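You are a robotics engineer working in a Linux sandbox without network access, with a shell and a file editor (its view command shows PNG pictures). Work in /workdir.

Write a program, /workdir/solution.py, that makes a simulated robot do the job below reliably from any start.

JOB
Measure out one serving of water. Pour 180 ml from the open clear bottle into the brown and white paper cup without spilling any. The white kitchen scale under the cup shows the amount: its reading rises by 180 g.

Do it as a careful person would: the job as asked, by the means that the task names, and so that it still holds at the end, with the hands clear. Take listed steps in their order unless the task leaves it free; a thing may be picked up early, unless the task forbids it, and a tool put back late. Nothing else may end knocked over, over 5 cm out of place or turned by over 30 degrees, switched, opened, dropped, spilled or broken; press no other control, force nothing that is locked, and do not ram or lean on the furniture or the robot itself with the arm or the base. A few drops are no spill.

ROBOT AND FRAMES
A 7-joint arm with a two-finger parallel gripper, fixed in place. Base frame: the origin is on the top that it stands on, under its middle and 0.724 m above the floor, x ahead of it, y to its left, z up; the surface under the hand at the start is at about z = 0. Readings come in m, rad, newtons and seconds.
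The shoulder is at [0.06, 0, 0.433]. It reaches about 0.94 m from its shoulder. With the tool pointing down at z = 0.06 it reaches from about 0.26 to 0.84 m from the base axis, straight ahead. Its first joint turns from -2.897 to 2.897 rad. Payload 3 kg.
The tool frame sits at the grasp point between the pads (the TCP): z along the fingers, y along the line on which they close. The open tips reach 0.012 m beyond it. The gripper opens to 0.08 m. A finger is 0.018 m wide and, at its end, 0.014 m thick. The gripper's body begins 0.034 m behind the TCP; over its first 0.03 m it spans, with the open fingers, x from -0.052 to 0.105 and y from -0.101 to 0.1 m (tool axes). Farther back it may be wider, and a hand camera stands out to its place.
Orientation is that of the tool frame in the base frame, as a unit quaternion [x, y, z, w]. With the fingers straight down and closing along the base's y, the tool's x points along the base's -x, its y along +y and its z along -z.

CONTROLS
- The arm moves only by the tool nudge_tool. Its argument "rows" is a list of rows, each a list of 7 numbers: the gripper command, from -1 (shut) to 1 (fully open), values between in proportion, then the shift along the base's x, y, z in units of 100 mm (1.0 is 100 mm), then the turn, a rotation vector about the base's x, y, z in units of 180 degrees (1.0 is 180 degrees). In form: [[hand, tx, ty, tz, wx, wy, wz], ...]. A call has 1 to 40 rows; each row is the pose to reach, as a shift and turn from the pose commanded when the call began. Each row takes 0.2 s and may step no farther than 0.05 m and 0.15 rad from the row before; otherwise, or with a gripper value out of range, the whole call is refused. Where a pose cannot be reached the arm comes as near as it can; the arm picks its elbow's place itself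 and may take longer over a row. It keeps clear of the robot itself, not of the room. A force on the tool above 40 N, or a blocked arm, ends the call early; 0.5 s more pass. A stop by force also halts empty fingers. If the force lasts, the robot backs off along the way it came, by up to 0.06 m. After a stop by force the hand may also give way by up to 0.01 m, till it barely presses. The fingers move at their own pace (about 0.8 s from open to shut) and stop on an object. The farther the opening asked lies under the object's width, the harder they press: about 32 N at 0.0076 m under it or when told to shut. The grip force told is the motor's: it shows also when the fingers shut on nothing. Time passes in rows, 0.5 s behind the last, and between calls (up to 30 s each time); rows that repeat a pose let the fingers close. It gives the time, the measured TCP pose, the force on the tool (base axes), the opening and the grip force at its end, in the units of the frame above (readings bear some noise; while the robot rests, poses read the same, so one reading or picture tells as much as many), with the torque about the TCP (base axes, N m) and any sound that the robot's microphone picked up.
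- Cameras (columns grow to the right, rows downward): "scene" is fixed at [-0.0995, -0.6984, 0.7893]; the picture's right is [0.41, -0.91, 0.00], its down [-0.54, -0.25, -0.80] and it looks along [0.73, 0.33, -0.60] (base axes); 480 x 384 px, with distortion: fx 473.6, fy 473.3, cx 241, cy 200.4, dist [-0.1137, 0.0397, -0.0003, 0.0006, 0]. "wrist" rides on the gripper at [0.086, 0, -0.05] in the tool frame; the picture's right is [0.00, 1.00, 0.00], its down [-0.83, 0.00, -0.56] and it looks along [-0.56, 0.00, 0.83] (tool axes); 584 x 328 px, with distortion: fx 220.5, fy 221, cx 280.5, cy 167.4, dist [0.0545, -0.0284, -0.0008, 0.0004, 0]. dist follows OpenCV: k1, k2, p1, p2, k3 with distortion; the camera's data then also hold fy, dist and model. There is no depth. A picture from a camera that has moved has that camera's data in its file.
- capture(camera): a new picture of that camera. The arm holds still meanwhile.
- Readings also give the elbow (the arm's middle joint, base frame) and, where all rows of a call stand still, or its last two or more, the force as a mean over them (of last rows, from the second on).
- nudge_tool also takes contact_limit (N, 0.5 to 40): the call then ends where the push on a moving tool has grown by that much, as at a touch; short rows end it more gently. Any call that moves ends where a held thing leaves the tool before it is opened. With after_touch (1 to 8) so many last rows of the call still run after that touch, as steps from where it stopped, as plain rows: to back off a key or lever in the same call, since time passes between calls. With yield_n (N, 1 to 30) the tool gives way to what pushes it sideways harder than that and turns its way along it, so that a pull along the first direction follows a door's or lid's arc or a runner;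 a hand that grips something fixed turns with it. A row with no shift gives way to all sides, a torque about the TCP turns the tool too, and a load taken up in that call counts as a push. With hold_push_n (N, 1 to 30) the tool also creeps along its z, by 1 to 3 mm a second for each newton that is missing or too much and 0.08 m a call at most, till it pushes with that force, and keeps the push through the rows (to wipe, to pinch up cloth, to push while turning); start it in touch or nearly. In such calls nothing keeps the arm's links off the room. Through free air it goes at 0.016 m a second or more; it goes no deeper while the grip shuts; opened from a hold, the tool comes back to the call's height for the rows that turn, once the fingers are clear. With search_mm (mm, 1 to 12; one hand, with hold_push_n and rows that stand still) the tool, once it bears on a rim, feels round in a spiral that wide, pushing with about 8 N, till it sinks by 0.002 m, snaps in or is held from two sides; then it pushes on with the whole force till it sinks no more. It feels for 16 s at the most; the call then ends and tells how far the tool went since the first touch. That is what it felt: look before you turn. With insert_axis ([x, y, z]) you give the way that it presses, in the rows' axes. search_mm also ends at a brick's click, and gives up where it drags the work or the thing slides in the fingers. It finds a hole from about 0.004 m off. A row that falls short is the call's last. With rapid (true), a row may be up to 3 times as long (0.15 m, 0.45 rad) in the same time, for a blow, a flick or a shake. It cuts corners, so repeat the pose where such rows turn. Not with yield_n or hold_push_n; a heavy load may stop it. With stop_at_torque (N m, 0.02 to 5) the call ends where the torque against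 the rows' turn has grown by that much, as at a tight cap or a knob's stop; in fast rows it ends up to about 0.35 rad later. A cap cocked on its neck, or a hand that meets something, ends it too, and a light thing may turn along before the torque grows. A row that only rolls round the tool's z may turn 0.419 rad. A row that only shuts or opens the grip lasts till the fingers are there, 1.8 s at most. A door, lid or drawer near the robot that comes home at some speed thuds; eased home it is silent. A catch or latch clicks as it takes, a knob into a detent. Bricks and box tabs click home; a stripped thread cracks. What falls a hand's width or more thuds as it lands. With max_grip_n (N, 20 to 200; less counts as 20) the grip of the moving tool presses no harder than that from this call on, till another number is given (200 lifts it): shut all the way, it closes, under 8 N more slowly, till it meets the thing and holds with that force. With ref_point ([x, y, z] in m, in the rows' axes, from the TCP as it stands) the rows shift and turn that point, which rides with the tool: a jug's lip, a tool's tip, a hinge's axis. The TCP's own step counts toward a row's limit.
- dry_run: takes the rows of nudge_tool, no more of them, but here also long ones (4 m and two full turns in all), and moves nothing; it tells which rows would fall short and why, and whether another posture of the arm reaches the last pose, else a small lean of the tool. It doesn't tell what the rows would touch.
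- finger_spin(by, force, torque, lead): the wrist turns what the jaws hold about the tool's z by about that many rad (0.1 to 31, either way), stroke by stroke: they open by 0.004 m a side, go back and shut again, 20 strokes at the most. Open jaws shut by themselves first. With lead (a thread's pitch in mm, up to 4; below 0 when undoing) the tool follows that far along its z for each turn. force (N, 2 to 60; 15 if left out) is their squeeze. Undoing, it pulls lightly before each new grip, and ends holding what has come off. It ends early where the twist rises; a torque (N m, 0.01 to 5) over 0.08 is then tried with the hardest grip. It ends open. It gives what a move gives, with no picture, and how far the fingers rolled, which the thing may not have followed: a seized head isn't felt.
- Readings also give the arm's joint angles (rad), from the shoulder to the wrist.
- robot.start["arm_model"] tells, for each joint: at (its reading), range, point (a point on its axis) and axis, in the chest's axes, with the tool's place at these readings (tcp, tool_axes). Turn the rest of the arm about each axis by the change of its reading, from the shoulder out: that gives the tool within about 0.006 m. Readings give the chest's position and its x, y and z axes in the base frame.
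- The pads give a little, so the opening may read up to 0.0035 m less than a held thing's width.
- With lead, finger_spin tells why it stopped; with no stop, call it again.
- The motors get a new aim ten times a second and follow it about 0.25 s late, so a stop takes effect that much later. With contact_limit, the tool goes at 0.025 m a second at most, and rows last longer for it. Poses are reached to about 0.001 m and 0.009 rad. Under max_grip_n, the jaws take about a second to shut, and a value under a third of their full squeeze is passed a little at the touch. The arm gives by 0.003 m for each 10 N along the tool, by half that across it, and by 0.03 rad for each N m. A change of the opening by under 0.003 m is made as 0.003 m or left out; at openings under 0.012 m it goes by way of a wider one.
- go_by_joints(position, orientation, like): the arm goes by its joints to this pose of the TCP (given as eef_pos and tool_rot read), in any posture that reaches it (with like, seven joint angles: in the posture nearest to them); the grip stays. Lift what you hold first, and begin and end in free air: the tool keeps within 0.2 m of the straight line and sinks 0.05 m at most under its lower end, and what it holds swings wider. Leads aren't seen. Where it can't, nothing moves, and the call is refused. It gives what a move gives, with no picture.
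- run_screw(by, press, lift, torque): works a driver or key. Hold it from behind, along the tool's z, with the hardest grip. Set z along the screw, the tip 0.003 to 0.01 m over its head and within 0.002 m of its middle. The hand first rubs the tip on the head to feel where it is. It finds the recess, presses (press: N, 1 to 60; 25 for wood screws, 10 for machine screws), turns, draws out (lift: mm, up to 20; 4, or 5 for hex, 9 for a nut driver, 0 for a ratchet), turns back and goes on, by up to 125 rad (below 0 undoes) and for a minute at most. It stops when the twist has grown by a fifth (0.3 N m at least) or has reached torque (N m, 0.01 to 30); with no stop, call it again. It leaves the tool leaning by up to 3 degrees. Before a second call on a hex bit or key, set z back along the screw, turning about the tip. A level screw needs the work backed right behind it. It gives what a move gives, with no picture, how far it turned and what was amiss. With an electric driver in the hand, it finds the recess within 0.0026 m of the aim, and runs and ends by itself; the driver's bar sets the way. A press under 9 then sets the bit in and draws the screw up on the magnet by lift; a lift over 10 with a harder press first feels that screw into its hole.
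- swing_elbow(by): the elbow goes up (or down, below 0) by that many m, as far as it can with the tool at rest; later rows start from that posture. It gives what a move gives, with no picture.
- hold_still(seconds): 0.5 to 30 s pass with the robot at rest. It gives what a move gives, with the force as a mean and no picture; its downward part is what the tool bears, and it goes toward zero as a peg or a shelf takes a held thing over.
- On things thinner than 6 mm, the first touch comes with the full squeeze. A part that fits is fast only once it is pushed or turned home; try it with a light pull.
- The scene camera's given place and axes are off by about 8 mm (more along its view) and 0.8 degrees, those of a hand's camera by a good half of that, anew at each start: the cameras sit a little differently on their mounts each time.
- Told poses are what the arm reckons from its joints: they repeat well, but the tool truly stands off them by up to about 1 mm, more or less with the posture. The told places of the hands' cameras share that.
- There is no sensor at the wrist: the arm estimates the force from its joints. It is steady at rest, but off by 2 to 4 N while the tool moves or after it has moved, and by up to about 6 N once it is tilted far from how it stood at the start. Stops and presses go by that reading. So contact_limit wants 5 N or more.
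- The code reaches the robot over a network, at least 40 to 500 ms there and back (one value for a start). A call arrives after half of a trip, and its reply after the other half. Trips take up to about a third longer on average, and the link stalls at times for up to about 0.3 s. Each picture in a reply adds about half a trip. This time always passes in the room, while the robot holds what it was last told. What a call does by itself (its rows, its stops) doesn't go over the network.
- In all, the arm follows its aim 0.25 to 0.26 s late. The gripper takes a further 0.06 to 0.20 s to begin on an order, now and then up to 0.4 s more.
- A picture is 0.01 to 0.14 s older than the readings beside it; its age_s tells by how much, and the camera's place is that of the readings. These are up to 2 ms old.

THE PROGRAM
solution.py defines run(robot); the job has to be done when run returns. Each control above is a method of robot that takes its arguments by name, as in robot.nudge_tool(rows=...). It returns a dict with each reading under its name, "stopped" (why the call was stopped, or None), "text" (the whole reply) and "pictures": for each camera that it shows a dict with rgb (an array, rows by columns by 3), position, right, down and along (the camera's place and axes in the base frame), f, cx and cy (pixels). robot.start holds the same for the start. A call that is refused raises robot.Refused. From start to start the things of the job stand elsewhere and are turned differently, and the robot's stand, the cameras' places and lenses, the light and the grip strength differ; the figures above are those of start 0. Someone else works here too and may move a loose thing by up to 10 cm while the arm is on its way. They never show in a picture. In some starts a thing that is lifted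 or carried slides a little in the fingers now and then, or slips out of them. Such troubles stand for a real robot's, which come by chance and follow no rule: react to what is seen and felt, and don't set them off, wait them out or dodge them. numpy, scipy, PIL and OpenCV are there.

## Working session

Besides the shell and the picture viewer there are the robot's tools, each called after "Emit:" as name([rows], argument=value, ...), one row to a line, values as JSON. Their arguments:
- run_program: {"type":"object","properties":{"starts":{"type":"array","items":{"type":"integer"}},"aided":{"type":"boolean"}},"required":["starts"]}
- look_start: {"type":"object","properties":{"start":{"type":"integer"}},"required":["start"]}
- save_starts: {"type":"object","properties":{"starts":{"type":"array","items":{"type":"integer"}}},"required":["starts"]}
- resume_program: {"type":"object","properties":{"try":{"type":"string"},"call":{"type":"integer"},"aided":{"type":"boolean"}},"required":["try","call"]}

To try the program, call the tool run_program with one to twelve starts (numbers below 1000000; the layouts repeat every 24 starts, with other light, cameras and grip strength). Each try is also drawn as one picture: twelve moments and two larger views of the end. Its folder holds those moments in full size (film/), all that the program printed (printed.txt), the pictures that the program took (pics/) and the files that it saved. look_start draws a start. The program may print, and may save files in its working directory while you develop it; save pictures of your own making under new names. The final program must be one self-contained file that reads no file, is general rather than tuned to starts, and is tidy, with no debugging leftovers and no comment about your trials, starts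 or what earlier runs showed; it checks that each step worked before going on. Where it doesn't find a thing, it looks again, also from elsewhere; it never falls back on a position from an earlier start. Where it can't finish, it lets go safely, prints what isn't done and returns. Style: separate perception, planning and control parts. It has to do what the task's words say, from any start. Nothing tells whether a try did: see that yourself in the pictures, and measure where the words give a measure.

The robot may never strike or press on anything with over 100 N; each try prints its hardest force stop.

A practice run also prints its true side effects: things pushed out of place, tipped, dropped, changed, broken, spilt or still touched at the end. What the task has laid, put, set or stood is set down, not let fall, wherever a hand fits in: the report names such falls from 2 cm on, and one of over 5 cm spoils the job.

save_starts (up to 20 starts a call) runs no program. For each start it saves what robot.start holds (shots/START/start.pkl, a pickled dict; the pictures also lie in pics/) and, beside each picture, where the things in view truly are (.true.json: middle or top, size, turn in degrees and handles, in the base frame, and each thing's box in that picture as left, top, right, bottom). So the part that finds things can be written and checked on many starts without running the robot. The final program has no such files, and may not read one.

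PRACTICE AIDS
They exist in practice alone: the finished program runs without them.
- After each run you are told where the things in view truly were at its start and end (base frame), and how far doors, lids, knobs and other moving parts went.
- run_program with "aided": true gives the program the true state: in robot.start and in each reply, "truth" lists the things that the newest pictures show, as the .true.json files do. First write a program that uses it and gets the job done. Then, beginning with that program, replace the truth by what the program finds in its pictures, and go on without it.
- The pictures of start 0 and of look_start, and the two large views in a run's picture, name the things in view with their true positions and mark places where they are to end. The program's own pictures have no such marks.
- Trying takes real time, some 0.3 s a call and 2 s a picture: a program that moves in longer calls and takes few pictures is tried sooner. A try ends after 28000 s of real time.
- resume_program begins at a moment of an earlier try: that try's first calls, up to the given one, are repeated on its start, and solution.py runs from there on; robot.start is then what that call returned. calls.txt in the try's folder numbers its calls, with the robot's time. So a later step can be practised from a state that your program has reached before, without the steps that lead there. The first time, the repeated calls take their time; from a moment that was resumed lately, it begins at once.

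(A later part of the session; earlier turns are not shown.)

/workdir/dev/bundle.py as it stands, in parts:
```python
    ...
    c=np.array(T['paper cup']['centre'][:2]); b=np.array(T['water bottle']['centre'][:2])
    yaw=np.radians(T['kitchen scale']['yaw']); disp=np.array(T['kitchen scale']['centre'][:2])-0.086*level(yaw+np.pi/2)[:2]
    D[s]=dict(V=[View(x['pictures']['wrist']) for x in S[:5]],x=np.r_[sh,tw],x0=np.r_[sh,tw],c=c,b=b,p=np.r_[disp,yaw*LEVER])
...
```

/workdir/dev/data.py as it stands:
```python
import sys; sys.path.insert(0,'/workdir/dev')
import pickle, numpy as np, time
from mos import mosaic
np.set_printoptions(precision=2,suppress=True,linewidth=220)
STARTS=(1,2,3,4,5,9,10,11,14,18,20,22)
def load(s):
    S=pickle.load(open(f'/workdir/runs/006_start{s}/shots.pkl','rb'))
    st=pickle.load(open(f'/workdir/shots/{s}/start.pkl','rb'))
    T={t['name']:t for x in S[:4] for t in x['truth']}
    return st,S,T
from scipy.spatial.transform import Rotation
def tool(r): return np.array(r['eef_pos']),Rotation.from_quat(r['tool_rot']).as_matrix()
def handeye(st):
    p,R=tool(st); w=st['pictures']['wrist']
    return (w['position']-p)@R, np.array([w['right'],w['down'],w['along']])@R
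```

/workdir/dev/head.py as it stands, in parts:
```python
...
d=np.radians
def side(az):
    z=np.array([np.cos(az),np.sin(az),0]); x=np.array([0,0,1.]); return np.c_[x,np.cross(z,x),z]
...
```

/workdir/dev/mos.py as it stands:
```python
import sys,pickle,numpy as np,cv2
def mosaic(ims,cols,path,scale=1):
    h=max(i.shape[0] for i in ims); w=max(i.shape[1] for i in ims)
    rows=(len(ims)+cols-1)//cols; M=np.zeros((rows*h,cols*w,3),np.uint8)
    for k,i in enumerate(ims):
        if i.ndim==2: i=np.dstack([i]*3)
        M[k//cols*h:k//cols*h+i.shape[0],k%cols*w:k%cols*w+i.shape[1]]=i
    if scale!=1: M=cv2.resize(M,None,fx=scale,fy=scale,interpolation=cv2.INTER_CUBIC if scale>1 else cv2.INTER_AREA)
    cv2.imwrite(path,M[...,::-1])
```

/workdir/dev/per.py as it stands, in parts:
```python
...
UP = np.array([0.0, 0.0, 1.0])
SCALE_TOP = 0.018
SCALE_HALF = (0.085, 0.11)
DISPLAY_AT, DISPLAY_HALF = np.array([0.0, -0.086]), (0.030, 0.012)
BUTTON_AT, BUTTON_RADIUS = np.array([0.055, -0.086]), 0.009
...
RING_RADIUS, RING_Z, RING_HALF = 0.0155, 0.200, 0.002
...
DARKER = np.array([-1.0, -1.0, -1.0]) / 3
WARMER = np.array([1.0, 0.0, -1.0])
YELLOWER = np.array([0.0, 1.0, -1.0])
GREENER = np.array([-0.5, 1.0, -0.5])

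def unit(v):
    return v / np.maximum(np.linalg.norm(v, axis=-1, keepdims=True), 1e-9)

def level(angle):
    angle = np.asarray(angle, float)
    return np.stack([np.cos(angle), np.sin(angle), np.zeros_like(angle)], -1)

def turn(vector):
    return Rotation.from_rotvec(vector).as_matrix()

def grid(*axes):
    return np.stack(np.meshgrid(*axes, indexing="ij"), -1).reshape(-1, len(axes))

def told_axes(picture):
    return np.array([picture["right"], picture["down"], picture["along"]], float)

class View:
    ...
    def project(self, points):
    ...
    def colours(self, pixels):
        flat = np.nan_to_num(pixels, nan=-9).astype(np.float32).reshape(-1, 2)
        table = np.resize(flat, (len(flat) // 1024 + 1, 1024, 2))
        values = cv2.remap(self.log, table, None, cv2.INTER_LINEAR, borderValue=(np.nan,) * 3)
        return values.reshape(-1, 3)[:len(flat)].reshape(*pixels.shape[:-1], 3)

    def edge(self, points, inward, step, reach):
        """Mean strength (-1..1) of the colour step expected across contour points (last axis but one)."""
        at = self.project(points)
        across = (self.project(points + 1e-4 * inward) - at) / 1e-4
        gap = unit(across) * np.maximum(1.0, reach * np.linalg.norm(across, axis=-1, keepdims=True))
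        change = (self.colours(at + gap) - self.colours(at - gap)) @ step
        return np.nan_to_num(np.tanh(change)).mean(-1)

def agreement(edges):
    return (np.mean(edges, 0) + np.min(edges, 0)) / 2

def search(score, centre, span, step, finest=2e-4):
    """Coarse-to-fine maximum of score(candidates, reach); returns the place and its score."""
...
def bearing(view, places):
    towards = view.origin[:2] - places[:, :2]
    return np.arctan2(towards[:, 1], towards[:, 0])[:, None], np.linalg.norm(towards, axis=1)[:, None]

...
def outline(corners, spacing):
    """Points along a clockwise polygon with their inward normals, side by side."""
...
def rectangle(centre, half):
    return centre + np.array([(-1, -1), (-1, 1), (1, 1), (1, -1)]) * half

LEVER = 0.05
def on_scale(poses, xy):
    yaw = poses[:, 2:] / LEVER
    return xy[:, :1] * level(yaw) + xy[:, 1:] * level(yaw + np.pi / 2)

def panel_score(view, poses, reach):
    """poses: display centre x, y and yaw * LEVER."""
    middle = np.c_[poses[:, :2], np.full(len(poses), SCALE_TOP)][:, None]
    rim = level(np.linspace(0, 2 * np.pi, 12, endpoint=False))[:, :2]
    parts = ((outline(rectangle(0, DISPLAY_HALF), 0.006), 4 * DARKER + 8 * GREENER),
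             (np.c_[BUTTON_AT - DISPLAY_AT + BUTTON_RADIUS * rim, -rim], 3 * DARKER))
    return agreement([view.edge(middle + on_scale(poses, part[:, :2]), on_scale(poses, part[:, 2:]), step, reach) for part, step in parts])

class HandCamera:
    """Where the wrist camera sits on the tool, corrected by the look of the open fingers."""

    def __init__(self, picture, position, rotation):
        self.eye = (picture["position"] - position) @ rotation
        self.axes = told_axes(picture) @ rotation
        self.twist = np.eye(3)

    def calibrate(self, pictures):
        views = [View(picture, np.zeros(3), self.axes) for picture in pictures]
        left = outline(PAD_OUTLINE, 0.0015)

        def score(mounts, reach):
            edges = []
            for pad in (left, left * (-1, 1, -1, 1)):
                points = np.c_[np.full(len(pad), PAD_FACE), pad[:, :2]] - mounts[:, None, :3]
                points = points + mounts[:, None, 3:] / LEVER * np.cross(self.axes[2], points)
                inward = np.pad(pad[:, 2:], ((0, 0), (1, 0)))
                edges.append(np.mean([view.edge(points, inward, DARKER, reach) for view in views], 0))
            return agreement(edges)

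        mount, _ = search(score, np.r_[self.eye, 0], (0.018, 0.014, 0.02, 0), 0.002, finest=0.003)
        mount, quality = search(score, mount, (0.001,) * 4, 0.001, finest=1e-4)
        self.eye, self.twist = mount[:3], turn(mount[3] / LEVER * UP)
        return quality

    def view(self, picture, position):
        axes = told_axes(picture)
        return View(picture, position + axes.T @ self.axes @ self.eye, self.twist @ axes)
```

View /tmp/m.png

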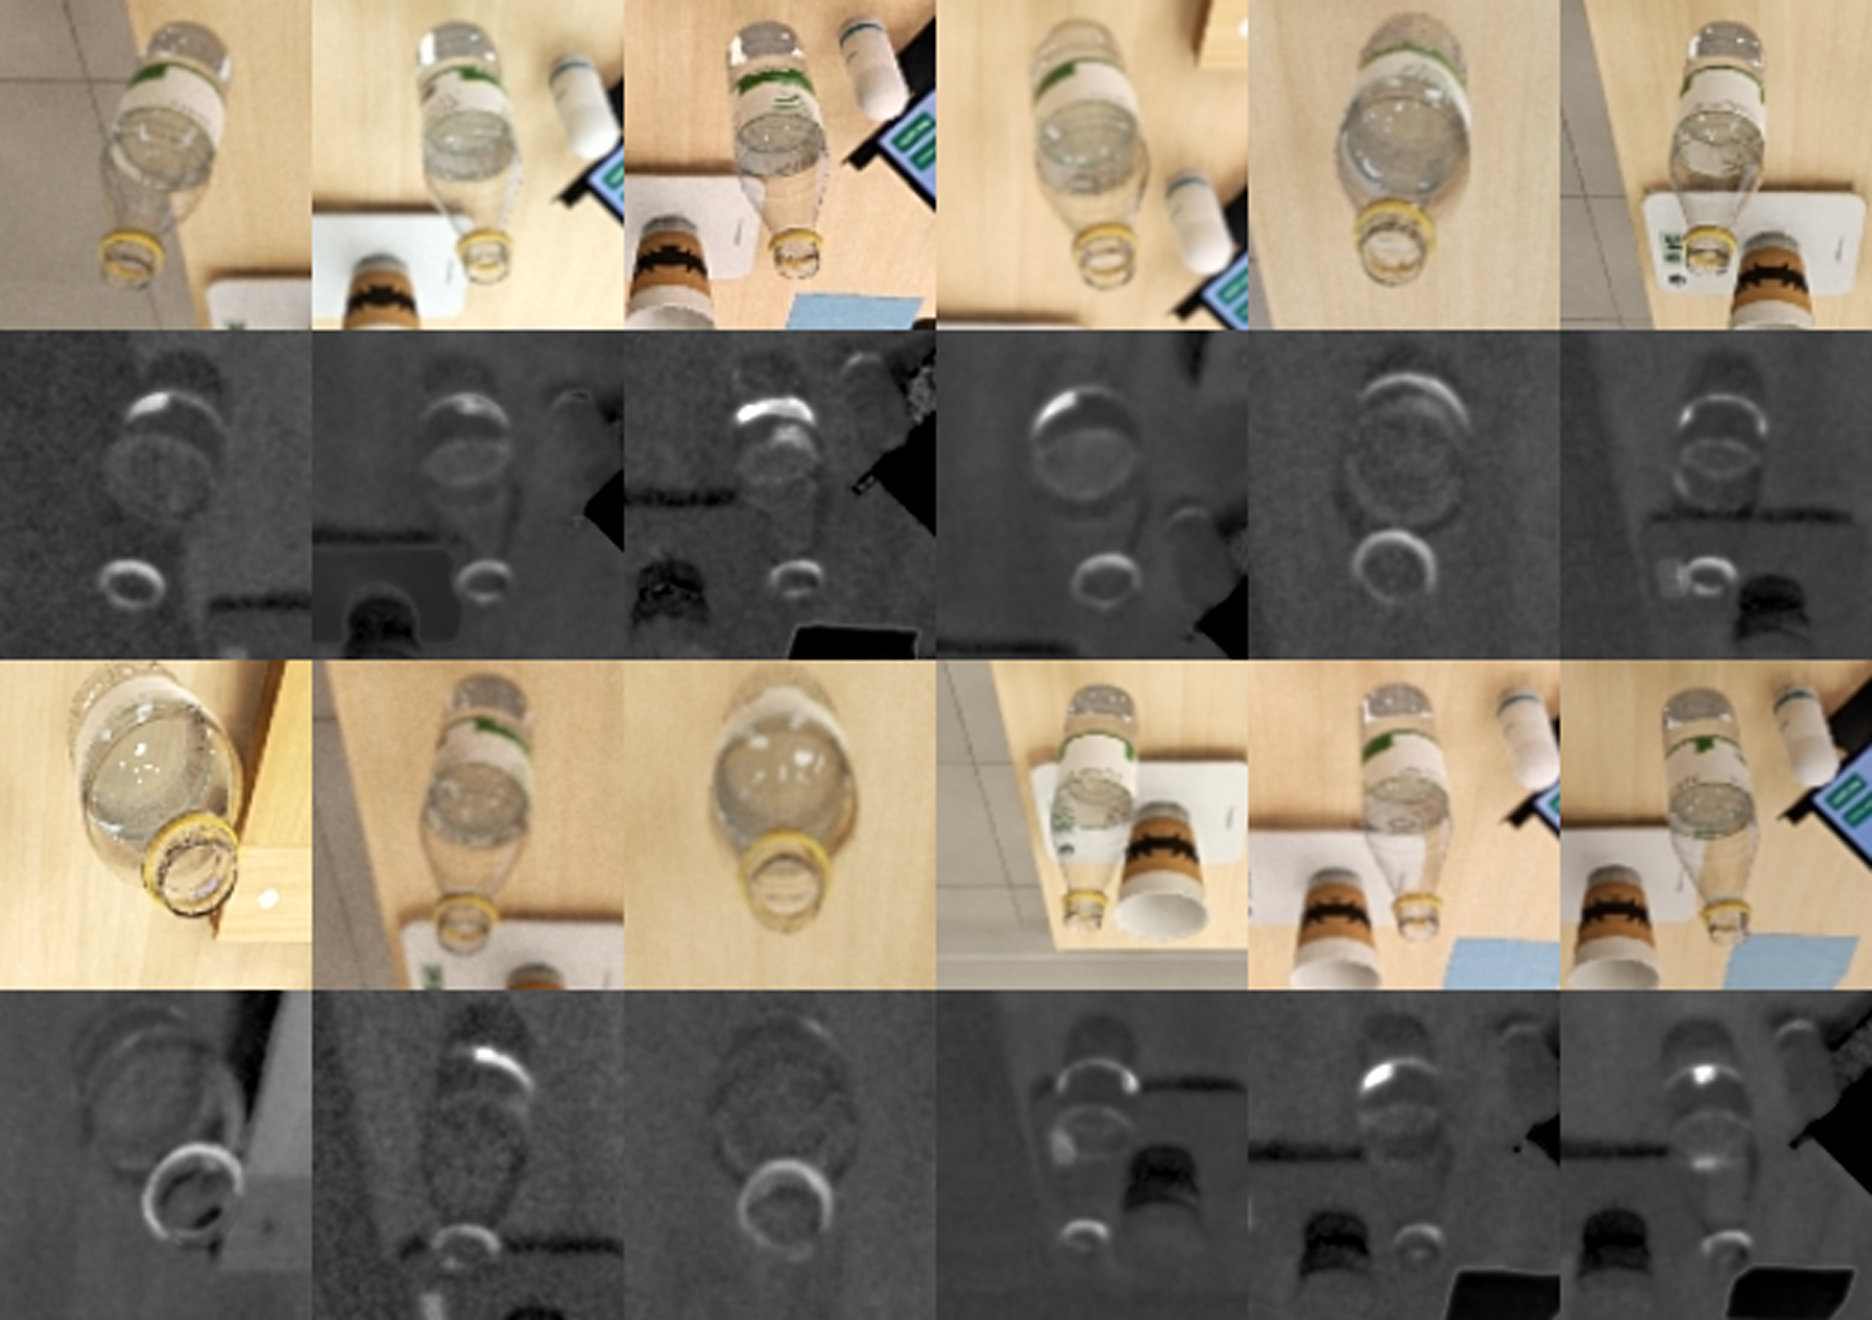

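```bash
cd /workdir; python3 - <<'E'
s=open('dev/per.py').read()
s=s.replace("YELLOWER = np.array([0.0, 1.0, -1.0])","YELLOWER = np.array([0.0, 1.0, -1.0])\nLEMON = np.array([-1.7, 2.7, -1.0])")
s+='''
def neck_score(view, places, reach=None):
    """The neck ring from afar: a thin yellow arc on the side that faces the camera."""
    out = level(bearing(view, places)[0] + np.linspace(-1.7, 1.7, 12))
    middle = np.c_[places, np.full(len(places), RING_Z)][:, None]
    on, inside, outside = (view.colours(view.project(middle + k * RING_RADIUS * out)) for k in (0.97, 0.45, 1.5))
    ridge = np.min([(on - beside) @ hue for beside in (inside, outside) for hue in (LEMON, WARMER)], 0)
    return agreement(np.nan_to_num(np.tanh(6 * ridge)).reshape(-1, 3, 4).mean(2).T)
'''
open('dev/per.py','w').write(s)
E
cat > /tmp/a.py <<'E'
exec(open('dev/data.py').read())
from per import *
M=pickle.load(open('/tmp/mounts.pkl','rb'))
def tf(score,step,true,v,z):
    P=grid(np.arange(-.1,1.1,step),np.arange(-1,.6,step)); P=P[np.isfinite(v.colours(v.project(np.c_[P,0*P[:,0]+z]))[:,0])&(np.hypot(*P.T)<1.1)&(np.hypot(*P.T)>.25)]
    f=np.concatenate([score(p,.7*step) for p in np.array_split(P,len(P)//4000+1)])
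    near=np.linalg.norm(P-true,axis=1)<.025
    return (f'{f[near].max():.2f} {np.round((P[near][np.argmax(f[near])]-true)*1e3)}' if near.any() else '  - ')+f' / {f[~near].max():.2f} {P[~near][np.argmax(f[~near])]} |'
for s in STARTS:
    st,S,T=load(s); H=M[s]
    b=np.array(T['water bottle']['centre'][:2])
    V=[H.view(x['pictures']['wrist'],np.array(x['reading']['eef_pos'])) for x in S[:3]]
    p=st['pictures']['scene']; V.append(View(p,p['position'],told_axes(p)))
    t=time.time()
    print(s,*[tf(lambda P,r:neck_score(v,P),.003,b,v,.2) for v in V],round(time.time()-t,1))
E
time python3 /tmp/a.py
```

```text
1 0.64 [1. 0.] / 0.04 [ 0.35 -0.53] | 0.18 [1. 0.] / 0.11 [ 0.62 -0.67] | 0.39 [1. 0.] / 0.07 [ 0.54 -0.62] | 0.23 [22.  6.] / 0.15 [ 0.38 -0.5 ] | 0.9
2 0.41 [2. 2.] / 0.03 [ 0.53 -0.45] | 0.54 [ 2. -1.] / 0.10 [ 0.62 -0.67] | 0.84 [2. 2.] / 0.06 [ 0.49 -0.43] | 0.36 [-13.   2.] / 0.01 [0.28 0.55] | 1.3
3 0.64 [0. 2.] / 0.02 [ 0.58 -0.44] | 0.49 [0. 2.] / 0.09 [ 0.62 -0.67] | 0.89 [0. 2.] / 0.04 [ 0.65 -0.58] | -0.13 [  0. -25.] / 0.06 [ 0.73 -0.49] | 1.2
4 0.51 [ 0. -2.] / 0.01 [ 0.27 -0.29] | 0.24 [0. 1.] / 0.10 [ 0.6 -0.7] | 0.79 [0. 1.] / 0.01 [ 0.48 -0.37] | 0.08 [-21.  -8.] / 0.35 [ 0.43 -0.37] | 0.8
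5 0.68 [-1. -1.] / 0.01 [ 0.37 -0.39] |   -  / 0.08 [ 0.6  -0.69] | 0.57 [-1. -1.] / -0.00 [ 0.4  -0.32] | -0.07 [ 8. 23.] / 0.04 [ 0.68 -0.44] | 1.0
9 0.28 [-3.  3.] / 0.02 [ 0.36 -0.43] | 0.69 [0. 0.] / 0.11 [ 0.6  -0.69] | 0.86 [0. 3.] / 0.02 [ 0.59 -0.62] | 0.14 [ 3. -6.] / 0.01 [ 0.49 -0.52] | 0.9
10 0.35 [-1.  2.] / 0.01 [ 0.28 -0.3 ] |   -  / 0.10 [ 0.62 -0.67] | 0.80 [-1. -1.] / 0.02 [ 0.34 -0.27] | -0.05 [ 8. -4.] / 0.01 [ 0.55 -0.2 ] | 1.2
11 0.39 [3. 1.] / 0.01 [ 0.28 -0.3 ] | 0.78 [0. 1.] / 0.08 [ 0.62 -0.67] | 0.54 [ 0. -2.] / 0.03 [ 0.4  -0.45] | 0.27 [6. 4.] / 0.01 [ 0.67 -0.76] | 1.1
14 0.63 [-1.  1.] / 0.01 [ 0.29 -0.29] |   -  / 0.12 [ 0.61 -0.67] | 0.55 [2. 1.] / 0.01 [ 0.46 -0.33] | 0.05 [5. 4.] / 0.01 [ 0.19 -0.91] | 1.1
18 0.35 [-7.  4.] / 0.01 [ 0.28 -0.29] | 0.42 [-1.  1.] / 0.12 [ 0.61 -0.67] | 0.56 [-1.  1.] / 0.15 [ 0.64 -0.64] | 0.35 [ 2. -2.] / 0.05 [ 0.76 -0.79] | 0.7
20 0.31 [0. 2.] / 0.01 [ 0.4  -0.02] | 0.51 [0. 2.] / 0.08 [ 0.94 -0.07] | 0.75 [ 0. -1.] / 0.03 [0.73 0.03] | 0.33 [-9. -1.] / 0.00 [0.46 0.04] | 0.6
22 0.53 [ 4. -2.] / 0.00 [0.4  0.03] | -0.12 [ 1. -2.] / 0.06 [ 0.94 -0.07] | 0.91 [-2.  1.] / 0.05 [0.92 0.04] | 0.23 [-2. -2.] / 0.01 [ 0.73 -0.51] | 0.7
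real	0m12.325s
user	0m17.000s
sys	0m0.419s
```

```bash
cd /workdir; cat > /tmp/a.py <<'E'
exec(open('dev/data.py').read())
from per import *
st=pickle.load(open('shots/7/start.pkl','rb')); H=HandCamera(st['pictures']['wrist'],*tool(st)); e0=H.eye.copy(); print(H.calibrate([st['pictures']['wrist']]),H.eye)
S=pickle.load(open('runs/005_start7/shots.pkl','rb'))
W=[x['pictures']['wrist'] for x in S if 'wrist' in x['pictures']][2:]
vals=[14]*14+[15,16,17,23,27,29,37,44,50,55,61,69,77,84,89,98,105,111,122,129,134,143,148,153,161,167,171,181,187,192,200,206,210,219,224,228,232,235,239,248,253,254]
print(len(W),len(vals))
ims=[];P0=np.array([0.974,-0.096,0]); out=[]
for w in W:
    A=told_axes(w); v=H.view(w,w['position']-A.T@H.axes@[.086,0,-.05])
    y,f=search(lambda P,r:panel_score(v,P,r),P0,(.009,.009,.003),.003,1e-4)
    g=grid(np.arange(.016,-.016,-.00025),np.arange(-.034,.034,.00025))[:,::-1]
    uv=v.project(np.r_[y[:2],SCALE_TOP]+on_scale(y[None],g)[0]).reshape(128,-1,2).astype(np.float32)
    ims.append(np.clip(cv2.remap(v.rgb,uv,None,cv2.INTER_CUBIC),0,255).astype(np.uint8)); out.append(np.r_[(y-P0)*1e3,f])
print(np.array(out)[::4])
mosaic(ims,7,'/tmp/m.png'); pickle.dump((ims,vals),open('/tmp/rect.pkl','wb'))
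E
time python3 /tmp/a.py
```

```text
0.4516527477024328 [ 0.08  0.   -0.05]
56 56
[[ 0.28  1.22 -0.09  0.68]
 [-0.84  1.22 -0.19  0.7 ]
 [-0.28  1.5   0.    0.7 ]
 [-0.28  1.5  -0.09  0.69]
 [-0.19  1.59 -0.09  0.69]
 [-0.28  1.5  -0.19  0.7 ]
 [-0.28  1.41 -0.09  0.7 ]
 [-0.09  1.5  -0.19  0.69]
 [-0.28  1.5  -0.28  0.7 ]
 [-0.47  1.59 -0.28  0.7 ]
 [-0.09  1.5  -0.19  0.7 ]
 [-0.56  1.5  -0.19  0.7 ]
 [-0.66  1.41 -0.28  0.67]
 [-0.47  1.59 -0.28  0.67]]
real	0m2.019s
user	0m1.931s
sys	0m0.237s
```

View /tmp/m.png

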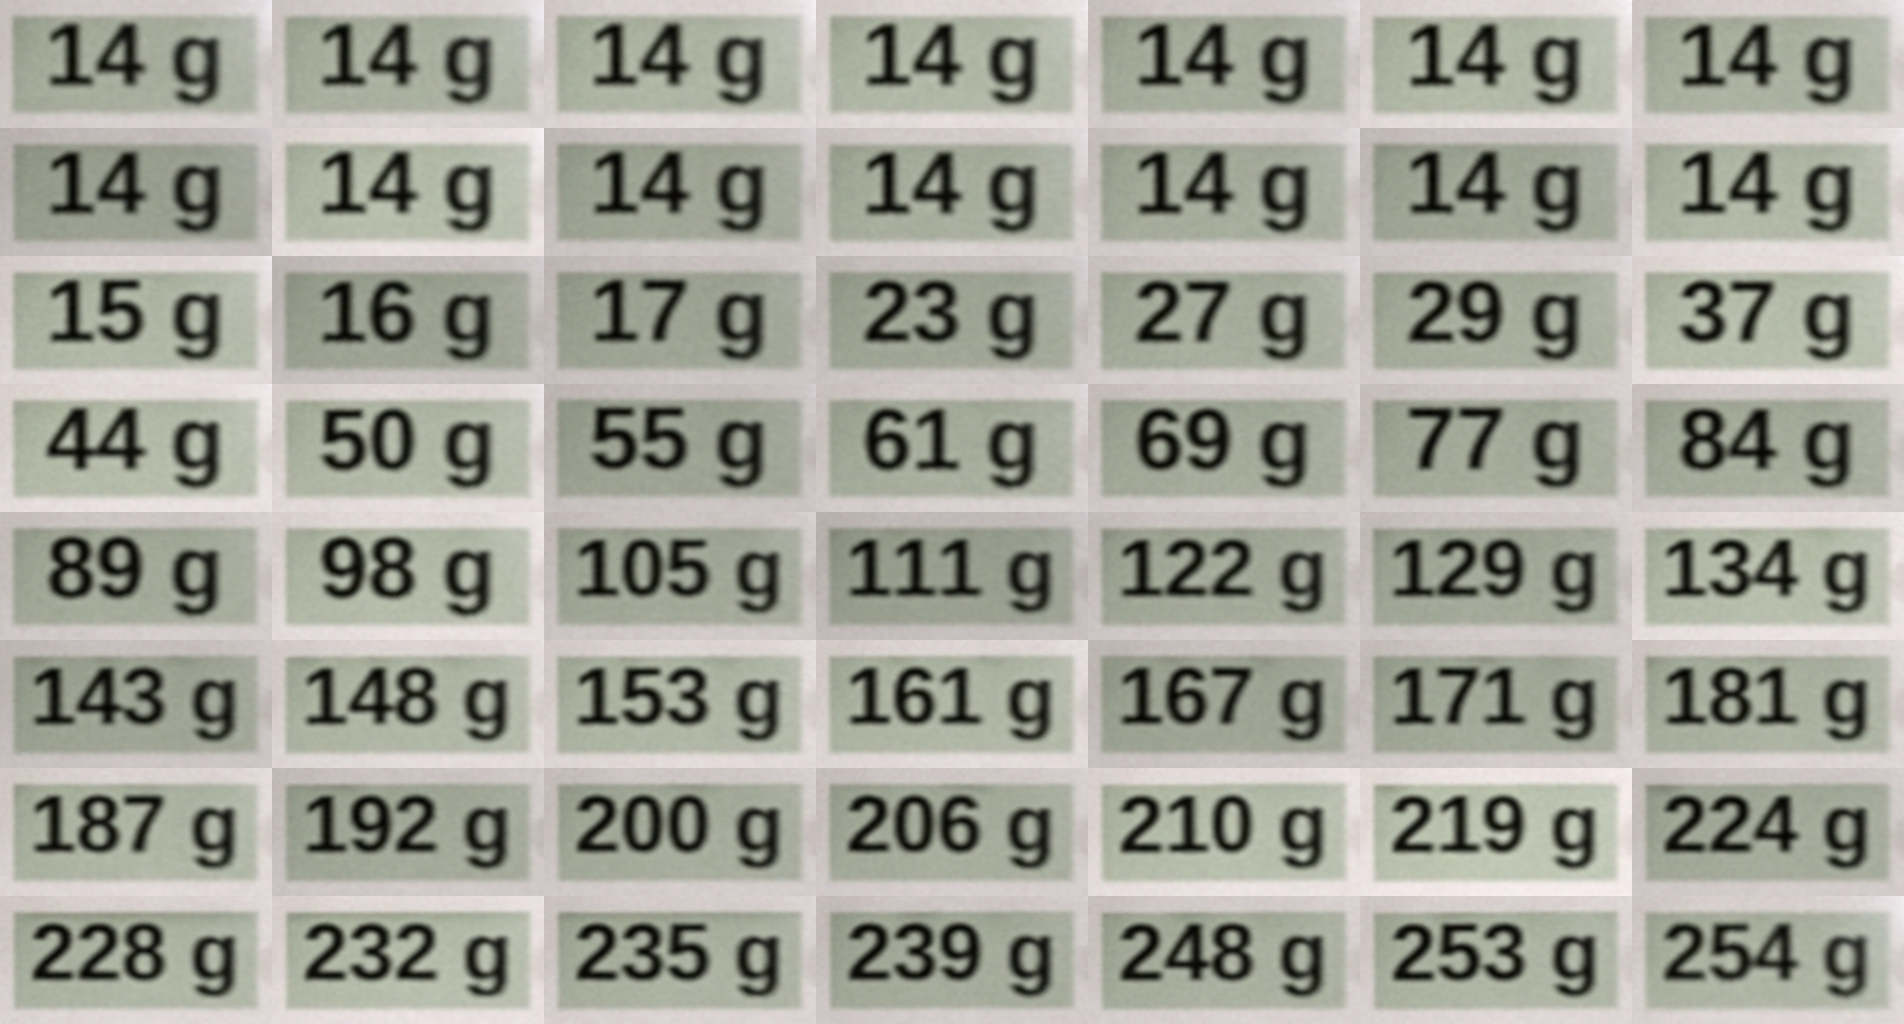

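```bash
cd /workdir; cat > /tmp/a.py <<'E'
exec(open('dev/data.py').read())
import cv2
from scipy.ndimage import map_coordinates
from scipy.optimize import minimize
ims,vals=pickle.load(open('/tmp/rect.pkl','rb'))
G=[]
for im in ims:
    g=im.mean(2); bg=np.percentile(g[22:106,20:250],75); G.append(np.clip(1-g/bg,0,1)/0.9)
NX,NY=10,13
def cell(g,cx,cy,pitch,sub=1):
    x=cx+((np.arange(NX*sub)+.5)/sub-NX/2)*pitch/NX; y=cy-((np.arange(NY*sub)+.5)/sub-NY/2)*pitch/NX
    X,Y=np.meshgrid(x,y); return map_coordinates(g,[(16-Y)*4,(X+34)*4],order=1)
def cells(p,sub=1):
    T={k:[] for k in range(10)}
    for g,v in list(zip(G,vals))[11:]:
        x0,y0,pitch=p[:3] if v<100 else p[3:]
        for i,c in enumerate(str(v)): T[int(c)].append(cell(g,x0+i*pitch,y0,pitch,sub))
    return T
def cost(q):
    T=cells(np.r_[-16.3,2.3,q]); return sum(np.var(t,0).sum()*len(t) for t in T.values())
r=minimize(cost,[12.3,-20.7,2.0,11.4],method='Nelder-Mead'); print(r.x,r.fun)
T=cells(np.r_[-16.3,2.3,r.x])
for y in range(NY): print('"'+' '.join(''.join('.+#'[int(np.digitize(a,[.33,.7]))] for a in np.mean(T[k],0)[y]) for k in range(10))+'",')
E
time python3 /tmp/a.py
```

```text
[ 12.3  -20.79   2.12  11.35] 17.921383131559182
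"...++++... ....+++... ...++++... ...++++... .....+++.. .++++++++. ...++++... .++++++++. ...++++... ...++++...",
"..######.. ..+###+... .+######+. .+######+. ....+###.. .+######+. ..+#####+. +########. .+######+. .+#####+..",
".+##..+#+. .+####+... .###.+##+. .##+..##+. ....####.. .+#+...... .+##+.+#+. ......+#+. .##+..+##. .##+..##+.",
".##+..+##. .++.##+... .++...+##. .++...+##. ...+####.. .##+...... .##+...... ......##+. .##+..+##. +##...+##.",
".##...+##. ....##+... ......+##. ......+#+. ..+#++##.. .##++++... +##....... .....+#+.. .##+..+#+. +##...+##.",
"+##....##+ ....##+... .....+##+. ....++##.. ..##..##.. .#######+. +##+###+.. .....##... ..##++##.. +##+..+##+",
"+##....##+ ....##+... ....+##+.. ...+###+.. .+#+..##.. .###++###. +###++##+. ....+#+... ..+####+.. .###++###+",
"+##....##. ....##+... ...+##+... ....++##+. +#+...##.. ......+##+ +##+..+##. ...+##.... .+#+..+#+. ..#######.",
".##...+##. ....##+... ..+##+.... ......+##+ +##+++###+ .......##+ +##....##+ ...+#+.... +##....##+ ......+##.",
".##+..+#+. ....##+... .+##+..... +++....##+ +########+ .++....##+ .##+..+##. ...##+.... +##....##+ ......+#+.",
".+##..##+. ....##+... .###+..... +##+..+##. .....+##+. .##+..+##. .+#+..+#+. ...##+.... .##+..+##. .+#+.+##+.",
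"..+####+.. .+#######+ +########+ .+######+. ......##.. .+######+. ..######+. ..+##..... .+######+. .+#####+..",
"...++++... .++++++++. .++++++++. ...++++... ......++.. ...++++... ...++++... ...++..... ...++++... ...++++...",
real	0m1.526s
user	0m1.628s
sys	0m0.068s
```

```bash
cd /workdir; python3 /tmp/a.py | tail -13 > /tmp/glyphs.txt; { echo "GLYPH_ROWS = ("; sed 's/^/    /' /tmp/glyphs.txt; echo ")"; cat <<'E'
DIGIT_LAYOUTS = ((3, -0.0208, 0.01135), (2, -0.0163, 0.0123), (1, -0.0102, 0.0123))
DIGIT_LINE = 0.0022

def patterns(values):
    return unit(values - values.mean(-1, keepdims=True))

def glyph_patterns():
    sheet = np.array([[".+#".find(mark) for mark in row.replace(" ", ".") + "."] for row in GLYPH_ROWS], float)
    sheet = cv2.GaussianBlur(sheet, (0, 0), 0.6, borderType=cv2.BORDER_CONSTANT)
    return patterns(np.array([sheet[:, 11 * k:11 * k + 10].ravel() for k in range(10)]))

def read_display(view, panel):
    """The grams on the display, or None where the digits are not plain."""
    cell = grid(np.arange(6, -7, -1) / 10, np.arange(-4.5, 5) / 10)[:, ::-1]
    shifts = grid(*[np.linspace(-0.0012, 0.0012, 7)] * 2)[:, None]
    dbg=[]
    for count, first, pitch in DIGIT_LAYOUTS:
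        matches = []
        for k in range(count):
            xy = (first + k * pitch, DIGIT_LINE) + pitch * cell + shifts
            points = np.r_[panel[:2], SCALE_TOP] + on_scale(panel[None], xy.reshape(-1, 2))[0]
            ink = -np.exp(view.colours(view.project(points))).mean(-1).reshape(len(shifts), -1)
            matches.append((np.nan_to_num(patterns(ink)) @ glyph_patterns().T).max(0))
        ranked = np.sort(matches, 1)
        dbg.append((int("".join(map(str, np.argmax(matches, 1)))),round(ranked[:, -1].min(),2),round((ranked[:, -1] - ranked[:, -2]).min(),3)))
    return dbg
E
} >> dev/per.py
cat > /tmp/b.py <<'E'
exec(open('dev/data.py').read())
from per import *
st=pickle.load(open('shots/7/start.pkl','rb')); H=HandCamera(st['pictures']['wrist'],*tool(st)); H.calibrate([st['pictures']['wrist']])
S=pickle.load(open('runs/005_start7/shots.pkl','rb'))
W=[x['pictures']['wrist'] for x in S if 'wrist' in x['pictures']][2:]
vals=pickle.load(open('/tmp/rect.pkl','rb'))[1]; P0=np.array([0.974,-0.096,0])
rng=np.random.default_rng(0)
for blur,noise,con in ((0,0,1),(0.8,4,1),(1.3,4,1),(1.8,4,1),(0.8,4,.3)):
    R=[]
    for w,val in zip(W,vals):
        w=dict(w); im=w['rgb'].astype(np.float32)
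        if blur: im=cv2.GaussianBlur(im,(0,0),blur)
        w['rgb']=np.clip(220+(im-220)*con+rng.normal(0,noise,im.shape),0,255)
        A=told_axes(w); v=H.view(w,w['position']-A.T@H.axes@[.086,0,-.05]); t=time.time()
        y,f=search(lambda P,r:panel_score(v,P,r),P0,(.009,.009,.003),.003,1e-4)
        o=read_display(v,y); k=3-len(str(val))
        R.append([o[k][0]==val,o[k][1],o[k][2],max(o[j][1] for j in range(k)) if k else 0,f,o[2][1] if k==1 else 0,o[1][1] if k==0 else 0])
    R=np.array(R); print(blur,noise,con,R.min(0),R.max(0),round(time.time()-t,3))
M=pickle.load(open('/tmp/mounts.pkl','rb'))
for s in STARTS:
    st,S,T=load(s); H=M[s]
    yaw=np.radians(T['kitchen scale']['yaw']); disp=np.array(T['kitchen scale']['centre'][:2])-0.086*level(yaw+np.pi/2)[:2]; o=[]
    for x in S[1:4]:
        v=H.view(x['pictures']['wrist'],np.array(x['reading']['eef_pos']))
        y,f=search(lambda P,r:panel_score(v,P,r),np.r_[disp,yaw*LEVER],(.012,.012,.003),.003); o.append((round(f,2),read_display(v,y)[1]))
    print(s,str(o).replace('np.float64',''))
E
time python3 /tmp/b.py
```

```text
0 0 1 [1.   0.96 0.18 0.   0.66 0.   0.  ] [1.   0.99 0.54 0.41 0.71 0.44 0.44] 0.019
0.8 4 1 [1.   0.96 0.17 0.   0.61 0.   0.  ] [1.   0.98 0.51 0.41 0.66 0.46 0.43] 0.024
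1.3 4 1 [1.   0.93 0.16 0.   0.55 0.   0.  ] [1.   0.97 0.43 0.32 0.6  0.52 0.4 ] 0.019
1.8 4 1 [1.   0.87 0.11 0.   0.5  0.   0.  ] [1.   0.94 0.36 0.33 0.55 0.5  0.4 ] 0.019
0.8 4 0.3 [1.   0.89 0.16 0.   0.18 0.   0.  ] [1.   0.98 0.42 0.36 0.23 0.47 0.42] 0.018
1 [((0.49), (44, (0.6), (0.031))), ((0.66), (14, (0.64), (0.078))), ((0.63), (34, (0.52), (0.033)))]
2 [((0.49), (14, (0.57), (0.062))), ((0.63), (44, (0.57), (0.031))), ((0.51), (44, (0.49), (0.08)))]
3 [((0.59), (14, (0.68), (0.187))), ((0.69), (14, (0.73), (0.205))), ((0.7), (14, (0.66), (0.171)))]
4 [((0.47), (44, (0.56), (0.019))), ((0.65), (44, (0.47), (0.055))), ((0.6), (34, (0.42), (0.005)))]
5 [((0.5), (14, (0.63), (0.121))), ((0.68), (44, (0.38), (0.029))), ((0.58), (44, (0.35), (0.037)))]
9 [((0.52), (14, (0.66), (0.147))), ((0.68), (14, (0.72), (0.241))), ((0.55), (14, (0.65), (0.02)))]
10 [((0.53), (14, (0.7), (0.142))), ((0.73), (44, (0.5), (0.129))), ((0.62), (44, (0.37), (0.023)))]
11 [((0.52), (44, (0.56), (0.051))), ((0.66), (44, (0.49), (0.079))), ((0.5), (44, (0.47), (0.039)))]
14 [((0.46), (44, (0.49), (0.011))), ((0.63), (44, (0.39), (0.046))), ((0.52), (44, (0.38), (0.044)))]
18 [((0.48), (14, (0.6), (0.052))), ((0.57), (14, (0.29), (0.066))), ((0.47), (27, (0.14), (0.102)))]
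20 [((0.53), (44, (0.51), (0.016))), ((0.61), (14, (0.71), (0.2))), ((0.6), (14, (0.66), (0.125)))]
22 [((0.57), (14, (0.71), (0.148))), ((0.62), (14, (0.74), (0.22))), ((0.62), (14, (0.73), (0.181)))]
real	0m11.045s
user	0m10.613s
sys	0m0.603s
```

```bash
cd /workdir; cat > /tmp/a.py <<'E'
exec(open('dev/data.py').read())
from per import *
prof=np.array([[0,.032],[.127,.032],[.14,.030],[.16,.024],[.18,.0155],[.187,.0135],[.2,.012],[.213,.012]])
g=grid(np.arange(-.032,.032,.001),np.arange(-.032,.032,.001),np.arange(.002,.213,.001)); g=g[np.hypot(g[:,0],g[:,1])<np.interp(g[:,2],*prof.T)-.0007]
print(len(g)/1000,[(t,int((( g[:,2]-.213)*np.cos(np.radians(t))-(g[:,0]-.011)*np.sin(np.radians(t))<0).sum()/1000)) for t in (50,60,65,70,75,80,83,86,90,94,98,102)])
print([(z,int((g[:,2]<z).sum()/1000)) for z in (.08,.1,.12,.14,.16)])
M=pickle.load(open('/tmp/mounts.pkl','rb'))
for s in STARTS:
    st,S,T=load(s); H=M[s]
    yaw=np.radians(T['kitchen scale']['yaw']); disp=np.array(T['kitchen scale']['centre'][:2])-0.086*level(yaw+np.pi/2)[:2]; o=[]
    c=np.array(T['paper cup']['centre'][:2])
    for x in S[:3]:
        v=H.view(x['pictures']['wrist'],np.array(x['reading']['eef_pos'])); t=time.time()
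        G=grid(np.arange(-.06,.061,.005),np.arange(-.18,-.05,.005),np.arange(0,2*np.pi,.1))
        P=np.c_[c+(G[:,:1]*level(G[:,2])+G[:,1:2]*level(G[:,2]+np.pi/2))[:,:2],G[:,2]*LEVER]
        f=np.concatenate([panel_score(v,p,.0035) for p in np.array_split(P,12)])
        near=(np.linalg.norm(P[:,:2]-disp,axis=1)<.02)&(np.cos(G[:,2]-yaw)>.9)
        o.append(f'{f[near].max():.2f}/{f[~near].max():.2f}')
    print(s,o,round(time.time()-t,2))
E
time python3 /tmp/a.py; grep -n "" runs/005_start7/calls.txt | sed -n '1,40p' | cut -c1-150
```

```text
505.653 [(50, 500), (60, 495), (65, 485), (70, 467), (75, 432), (80, 358), (83, 294), (86, 224), (90, 138), (94, 54), (98, 12), (102, 1)]
[(0.08, 240), (0.1, 301), (0.12, 363), (0.14, 422), (0.16, 466)]
1 ['0.72/0.62', '0.56/0.50', '0.69/0.53'] 0.48
2 ['0.69/0.60', '0.56/0.51', '0.68/0.61'] 0.46
3 ['0.79/0.64', '0.67/0.55', '0.73/0.65'] 0.43
4 ['0.67/0.59', '0.50/0.50', '0.68/0.61'] 0.48
5 ['0.68/0.63', '0.58/0.49', '0.70/0.62'] 0.48
9 ['0.60/0.66', '0.59/0.52', '0.75/0.61'] 0.51
10 ['0.79/0.63', '0.58/0.49', '0.74/0.61'] 0.44
11 ['0.70/0.53', '0.61/0.50', '0.74/0.60'] 0.54
14 ['0.62/0.53', '0.52/0.49', '0.64/0.64'] 0.42
18 ['0.61/0.60', '0.51/0.41', '0.66/0.58'] 0.45
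20 ['0.68/0.50', '0.60/0.53', '0.69/0.61'] 0.44
22 ['0.76/0.64', '0.64/0.56', '0.72/0.58'] 0.38
1:1 2.4 s nudge_tool
2:2 6.8 s go_by_joints
3:3 9.0 s nudge_tool
4:4 11.1 s nudge_tool
5:5 13.3 s nudge_tool
6:6 15.2 s nudge_tool
7:7 15.3 s capture
8:8 20.0 s nudge_tool
9:9 27.6 s nudge_tool
10:10 27.8 s capture
11:11 29.1 s nudge_tool
12:12 29.2 s capture
13:13 30.3 s nudge_tool
14:14 30.5 s capture
15:15 31.6 s nudge_tool
16:16 31.8 s capture
17:17 32.9 s nudge_tool
18:18 33.0 s capture
19:19 34.2 s nudge_tool
20:20 34.4 s capture
21:21 35.8 s hold_still
22:22 35.9 s capture
23:23 37.3 s hold_still
24:24 37.4 s capture
25:25 38.5 s nudge_tool
26:26 38.7 s capture
27:27 40.1 s hold_still
28:28 40.2 s capture
29:29 41.6 s hold_still
30:30 41.7 s capture
31:31 42.9 s nudge_tool
32:32 43.0 s capture
33:33 44.4 s hold_still
34:34 44.5 s capture
35:35 45.9 s hold_still
36:36 46.0 s capture
37:37 47.2 s nudge_tool
38:38 47.3 s capture
39:39 48.7 s hold_still
40:40 48.9 s capture
real	0m17.327s
user	0m16.832s
sys	0m0.231s
```

```bash
cd /workdir; python3 - <<'E'
s=open('dev/per.py').read()
i=s.index('def panel_score'); j=s.index('class HandCamera')
s=s[:i]+'''def panel_score(view, poses, reach, whole=False):
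    """poses: display centre x, y and yaw * LEVER."""
    middle = np.c_[poses[:, :2], np.full(len(poses), SCALE_TOP)][:, None]
    rim = level(np.linspace(0, 2 * np.pi, 12, endpoint=False))[:, :2]
    frame = outline(rectangle(0, DISPLAY_HALF), 0.006)
    parts = [(frame, 4 * DARKER, reach), (frame, 15 * GREENER, reach),
             (np.c_[BUTTON_AT - DISPLAY_AT + BUTTON_RADIUS * rim, -rim], 3 * DARKER, reach)]
    if whole:
        parts.append((outline(rectangle(-DISPLAY_AT, SCALE_HALF), 0.04), -3 * WARMER, 0.007))
    return agreement([view.edge(middle + on_scale(poses, part[:, :2]), on_scale(poses, part[:, 2:]), step, gap) for part, step, gap in parts])

'''+s[j:]
open('dev/per.py','w').write(s)
E
sed -i '3,6d;s/panel_score(v,p,.0035)/panel_score(v,p,.0035,True)/' /tmp/a.py; sed -i 's/for x in S\[:3\]/for x in S[:4]/' /tmp/a.py; python3 /tmp/a.py
```

```text
1 ['0.47/0.22', '0.37/0.17', '0.51/0.21', '0.50/0.21'] 1.08
2 ['0.45/0.19', '0.37/0.17', '0.47/0.20', '0.39/0.19'] 1.11
3 ['0.52/0.24', '0.46/0.18', '0.51/0.25', '0.50/0.23'] 1.06
4 ['0.44/0.19', '0.34/0.17', '0.48/0.22', '0.42/0.21'] 1.13
5 ['0.42/0.20', '0.39/0.17', '0.48/0.20', '0.37/0.19'] 1.09
9 ['0.33/0.21', '0.40/0.18', '0.53/0.20', '0.42/0.16'] 1.26
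10 ['0.54/0.24', '0.39/0.17', '0.49/0.21', '0.39/0.20'] 1.08
11 ['0.45/0.17', '0.43/0.18', '0.53/0.25', '0.37/0.17'] 1.17
14 ['0.43/0.20', '0.36/0.16', '0.45/0.21', '0.36/0.21'] 1.15
18 ['0.42/0.28', '0.34/0.14', '0.39/0.24', '0.37/0.19'] 1.09
20 ['0.42/0.21', '0.39/0.17', '0.48/0.19', '0.43/0.21'] 1.04
22 ['0.51/0.24', '0.44/0.18', '0.49/0.19', '0.47/0.23'] 1.09
```

```bash
cd /workdir; cat > /tmp/a.py <<'E'
exec(open('dev/data.py').read())
from per import *
exec(open('dev/head.py').read().split('class Rb')[0])
M=pickle.load(open('/tmp/mounts.pkl','rb'))
prof=np.array([[0,.032],[.127,.032],[.14,.030],[.16,.024],[.18,.0155],[.187,.0135],[.195,.0135],[.197,.0165],[.202,.0155],[.203,.0135],[.213,.0135]])
def pose(c,psi,phi,back,lat,th,L,z):
    dd=level(psi); n=level(psi+np.pi/2); T=turn(n*th); R=T@side(psi-np.pi/2+phi)
    return c-back*dd+lat*n+z*UP-T@(dd*.012)-R@[L,0,.004],R
def margins(c,p,R,L,H):
    cam=p+R@H.eye
    T=c+np.array([[x,-0.104+y,0.018] for x in (-0.027,0.009) for y in (-0.006,0.010)])
    t=np.linspace(0,1,100)[:,None,None]; ray=cam+(T-cam)*t
    rc=np.hypot(ray[...,0]-c[0],ray[...,1]-c[1])-np.interp(ray[...,2],[.018,.13],[.029,.045]); dz=ray[...,2]-.13
    mc=np.hypot(np.maximum(rc,0),np.maximum(dz,0)).min()
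    B=(ray-p)@R; zb=B[...,0]+0.213-L
    mb=(np.hypot(B[...,1],B[...,2]-0.004)-np.interp(zb,*prof.T)).min()
    cc=((T-cam)@R)@H.axes.T; uv=np.c_[280+220*cc[:,0]/cc[:,2],167+220*cc[:,1]/cc[:,2]]
    return mc*1e3,mb*1e3,uv.min()/4
c=np.array([0.974,0.008,0])
for s in (1,9,20,22,11):
    H=M[s]; h=np.clip(.2025-H.eye[0],.108,.125); L=.213-h; out=[]
    for psi,phi,back,lat in grid(np.arange(40,80,5),np.arange(5,40,5),[.012,.018,.024],[-.008,0,.008]):
        m=np.min([margins(c,*pose(c,d(psi),d(phi),back,lat,d(th),L,np.interp(th,[70,90],[.158,.15])),L,H) for th in (78,88,99)],0)
        out.append([psi,phi,back*1e3,lat*1e3,*m,m.min()])
    out=np.array(out); print(s,H.eye*1e3,h)
    for b in (12,18,24):
        o=out[out[:,2]==b]; print(o[np.argsort(-o[:,-1])[:3]].round(1).tolist())
E
time python3 /tmp/a.py
```

```text
1 [ 96.68  -2.79 -55.45] 0.108
[[75.0, 20.0, 12.0, 8.0, 6.4, 17.4, 9.9, 6.4], [70.0, 15.0, 12.0, 8.0, 5.6, 19.6, 7.0, 5.6], [75.0, 25.0, 12.0, 8.0, 5.2, 14.1, 16.5, 5.2]]
[[75.0, 20.0, 18.0, 8.0, 9.6, 18.5, 8.6, 8.6], [75.0, 25.0, 18.0, 8.0, 8.4, 15.2, 15.5, 8.4], [70.0, 20.0, 18.0, 8.0, 7.3, 17.4, 12.8, 7.3]]
[[75.0, 25.0, 24.0, 8.0, 11.7, 16.3, 14.3, 11.7], [70.0, 20.0, 24.0, 8.0, 10.7, 18.4, 11.6, 10.7], [75.0, 30.0, 24.0, 8.0, 10.5, 12.9, 18.8, 10.5]]
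9 [ 89.5    2.21 -61.05] 0.11300237099762903
[[75.0, 20.0, 12.0, 8.0, 8.3, 14.9, 9.1, 8.3], [75.0, 25.0, 12.0, 8.0, 6.9, 11.4, 15.7, 6.9], [70.0, 15.0, 12.0, 8.0, 7.5, 17.3, 6.3, 6.3]]
[[75.0, 25.0, 18.0, 8.0, 10.0, 12.6, 14.6, 10.0], [70.0, 20.0, 18.0, 8.0, 9.0, 14.8, 12.0, 9.0], [75.0, 30.0, 18.0, 8.0, 8.7, 8.9, 19.6, 8.7]]
[[75.0, 25.0, 24.0, 8.0, 13.3, 13.7, 13.4, 13.3], [70.0, 25.0, 24.0, 8.0, 10.9, 12.3, 16.6, 10.9], [70.0, 20.0, 24.0, 8.0, 12.3, 16.0, 10.8, 10.8]]
20 [ 83.91  -4.21 -50.07] 0.11858750000000001
[[75.0, 20.0, 12.0, 8.0, 5.9, 16.4, 7.8, 5.9], [75.0, 25.0, 12.0, 8.0, 4.9, 13.4, 14.9, 4.9], [70.0, 15.0, 12.0, 8.0, 4.9, 18.4, 4.7, 4.7]]
[[75.0, 25.0, 18.0, 8.0, 8.2, 14.4, 13.7, 8.2], [75.0, 30.0, 18.0, 8.0, 7.2, 11.3, 20.2, 7.2], [70.0, 20.0, 18.0, 8.0, 7.1, 16.4, 10.9, 7.1]]
[[75.0, 25.0, 24.0, 8.0, 11.6, 15.4, 12.4, 11.6], [75.0, 30.0, 24.0, 8.0, 10.7, 12.3, 18.2, 10.7], [70.0, 20.0, 24.0, 8.0, 10.6, 17.4, 9.6, 9.6]]
22 [ 86.64   1.97 -46.45] 0.11586250000000002
[[75.0, 20.0, 12.0, 8.0, 3.3, 11.4, 3.4, 3.3], [75.0, 25.0, 12.0, 8.0, 2.4, 8.4, 11.0, 2.4], [75.0, 30.0, 12.0, 8.0, 1.9, 5.4, 17.7, 1.9]]
[[75.0, 25.0, 18.0, 8.0, 5.9, 9.4, 9.6, 5.9], [75.0, 30.0, 18.0, 8.0, 5.2, 6.4, 16.6, 5.2], [70.0, 20.0, 18.0, 8.0, 4.6, 11.3, 6.6, 4.6]]
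[[75.0, 25.0, 24.0, 8.0, 9.4, 10.4, 8.2, 8.2], [70.0, 25.0, 24.0, 8.0, 7.4, 9.2, 12.8, 7.4], [75.0, 30.0, 24.0, 8.0, 8.7, 7.3, 15.5, 7.3]]
11 [ 78.05  -0.07 -38.24] 0.12445424928725216
[[75.0, 20.0, 12.0, 8.0, 1.0, 10.5, 0.4, 0.4], [75.0, 25.0, 12.0, 8.0, 0.3, 7.9, 8.7, 0.3], [75.0, 30.0, 12.0, 8.0, 0.2, 5.3, 15.9, 0.2]]
[[75.0, 25.0, 18.0, 8.0, 3.9, 8.7, 7.2, 3.9], [75.0, 30.0, 18.0, 8.0, 3.4, 6.1, 14.7, 3.4], [75.0, 35.0, 18.0, 8.0, 3.0, 3.4, 20.7, 3.0]]
[[75.0, 30.0, 24.0, 8.0, 7.2, 6.9, 13.4, 6.9], [70.0, 25.0, 24.0, 8.0, 5.8, 8.3, 10.5, 5.8], [75.0, 25.0, 24.0, 8.0, 7.7, 9.6, 5.6, 5.6]]
real	0m2.035s
user	0m1.991s
sys	0m0.121s
```

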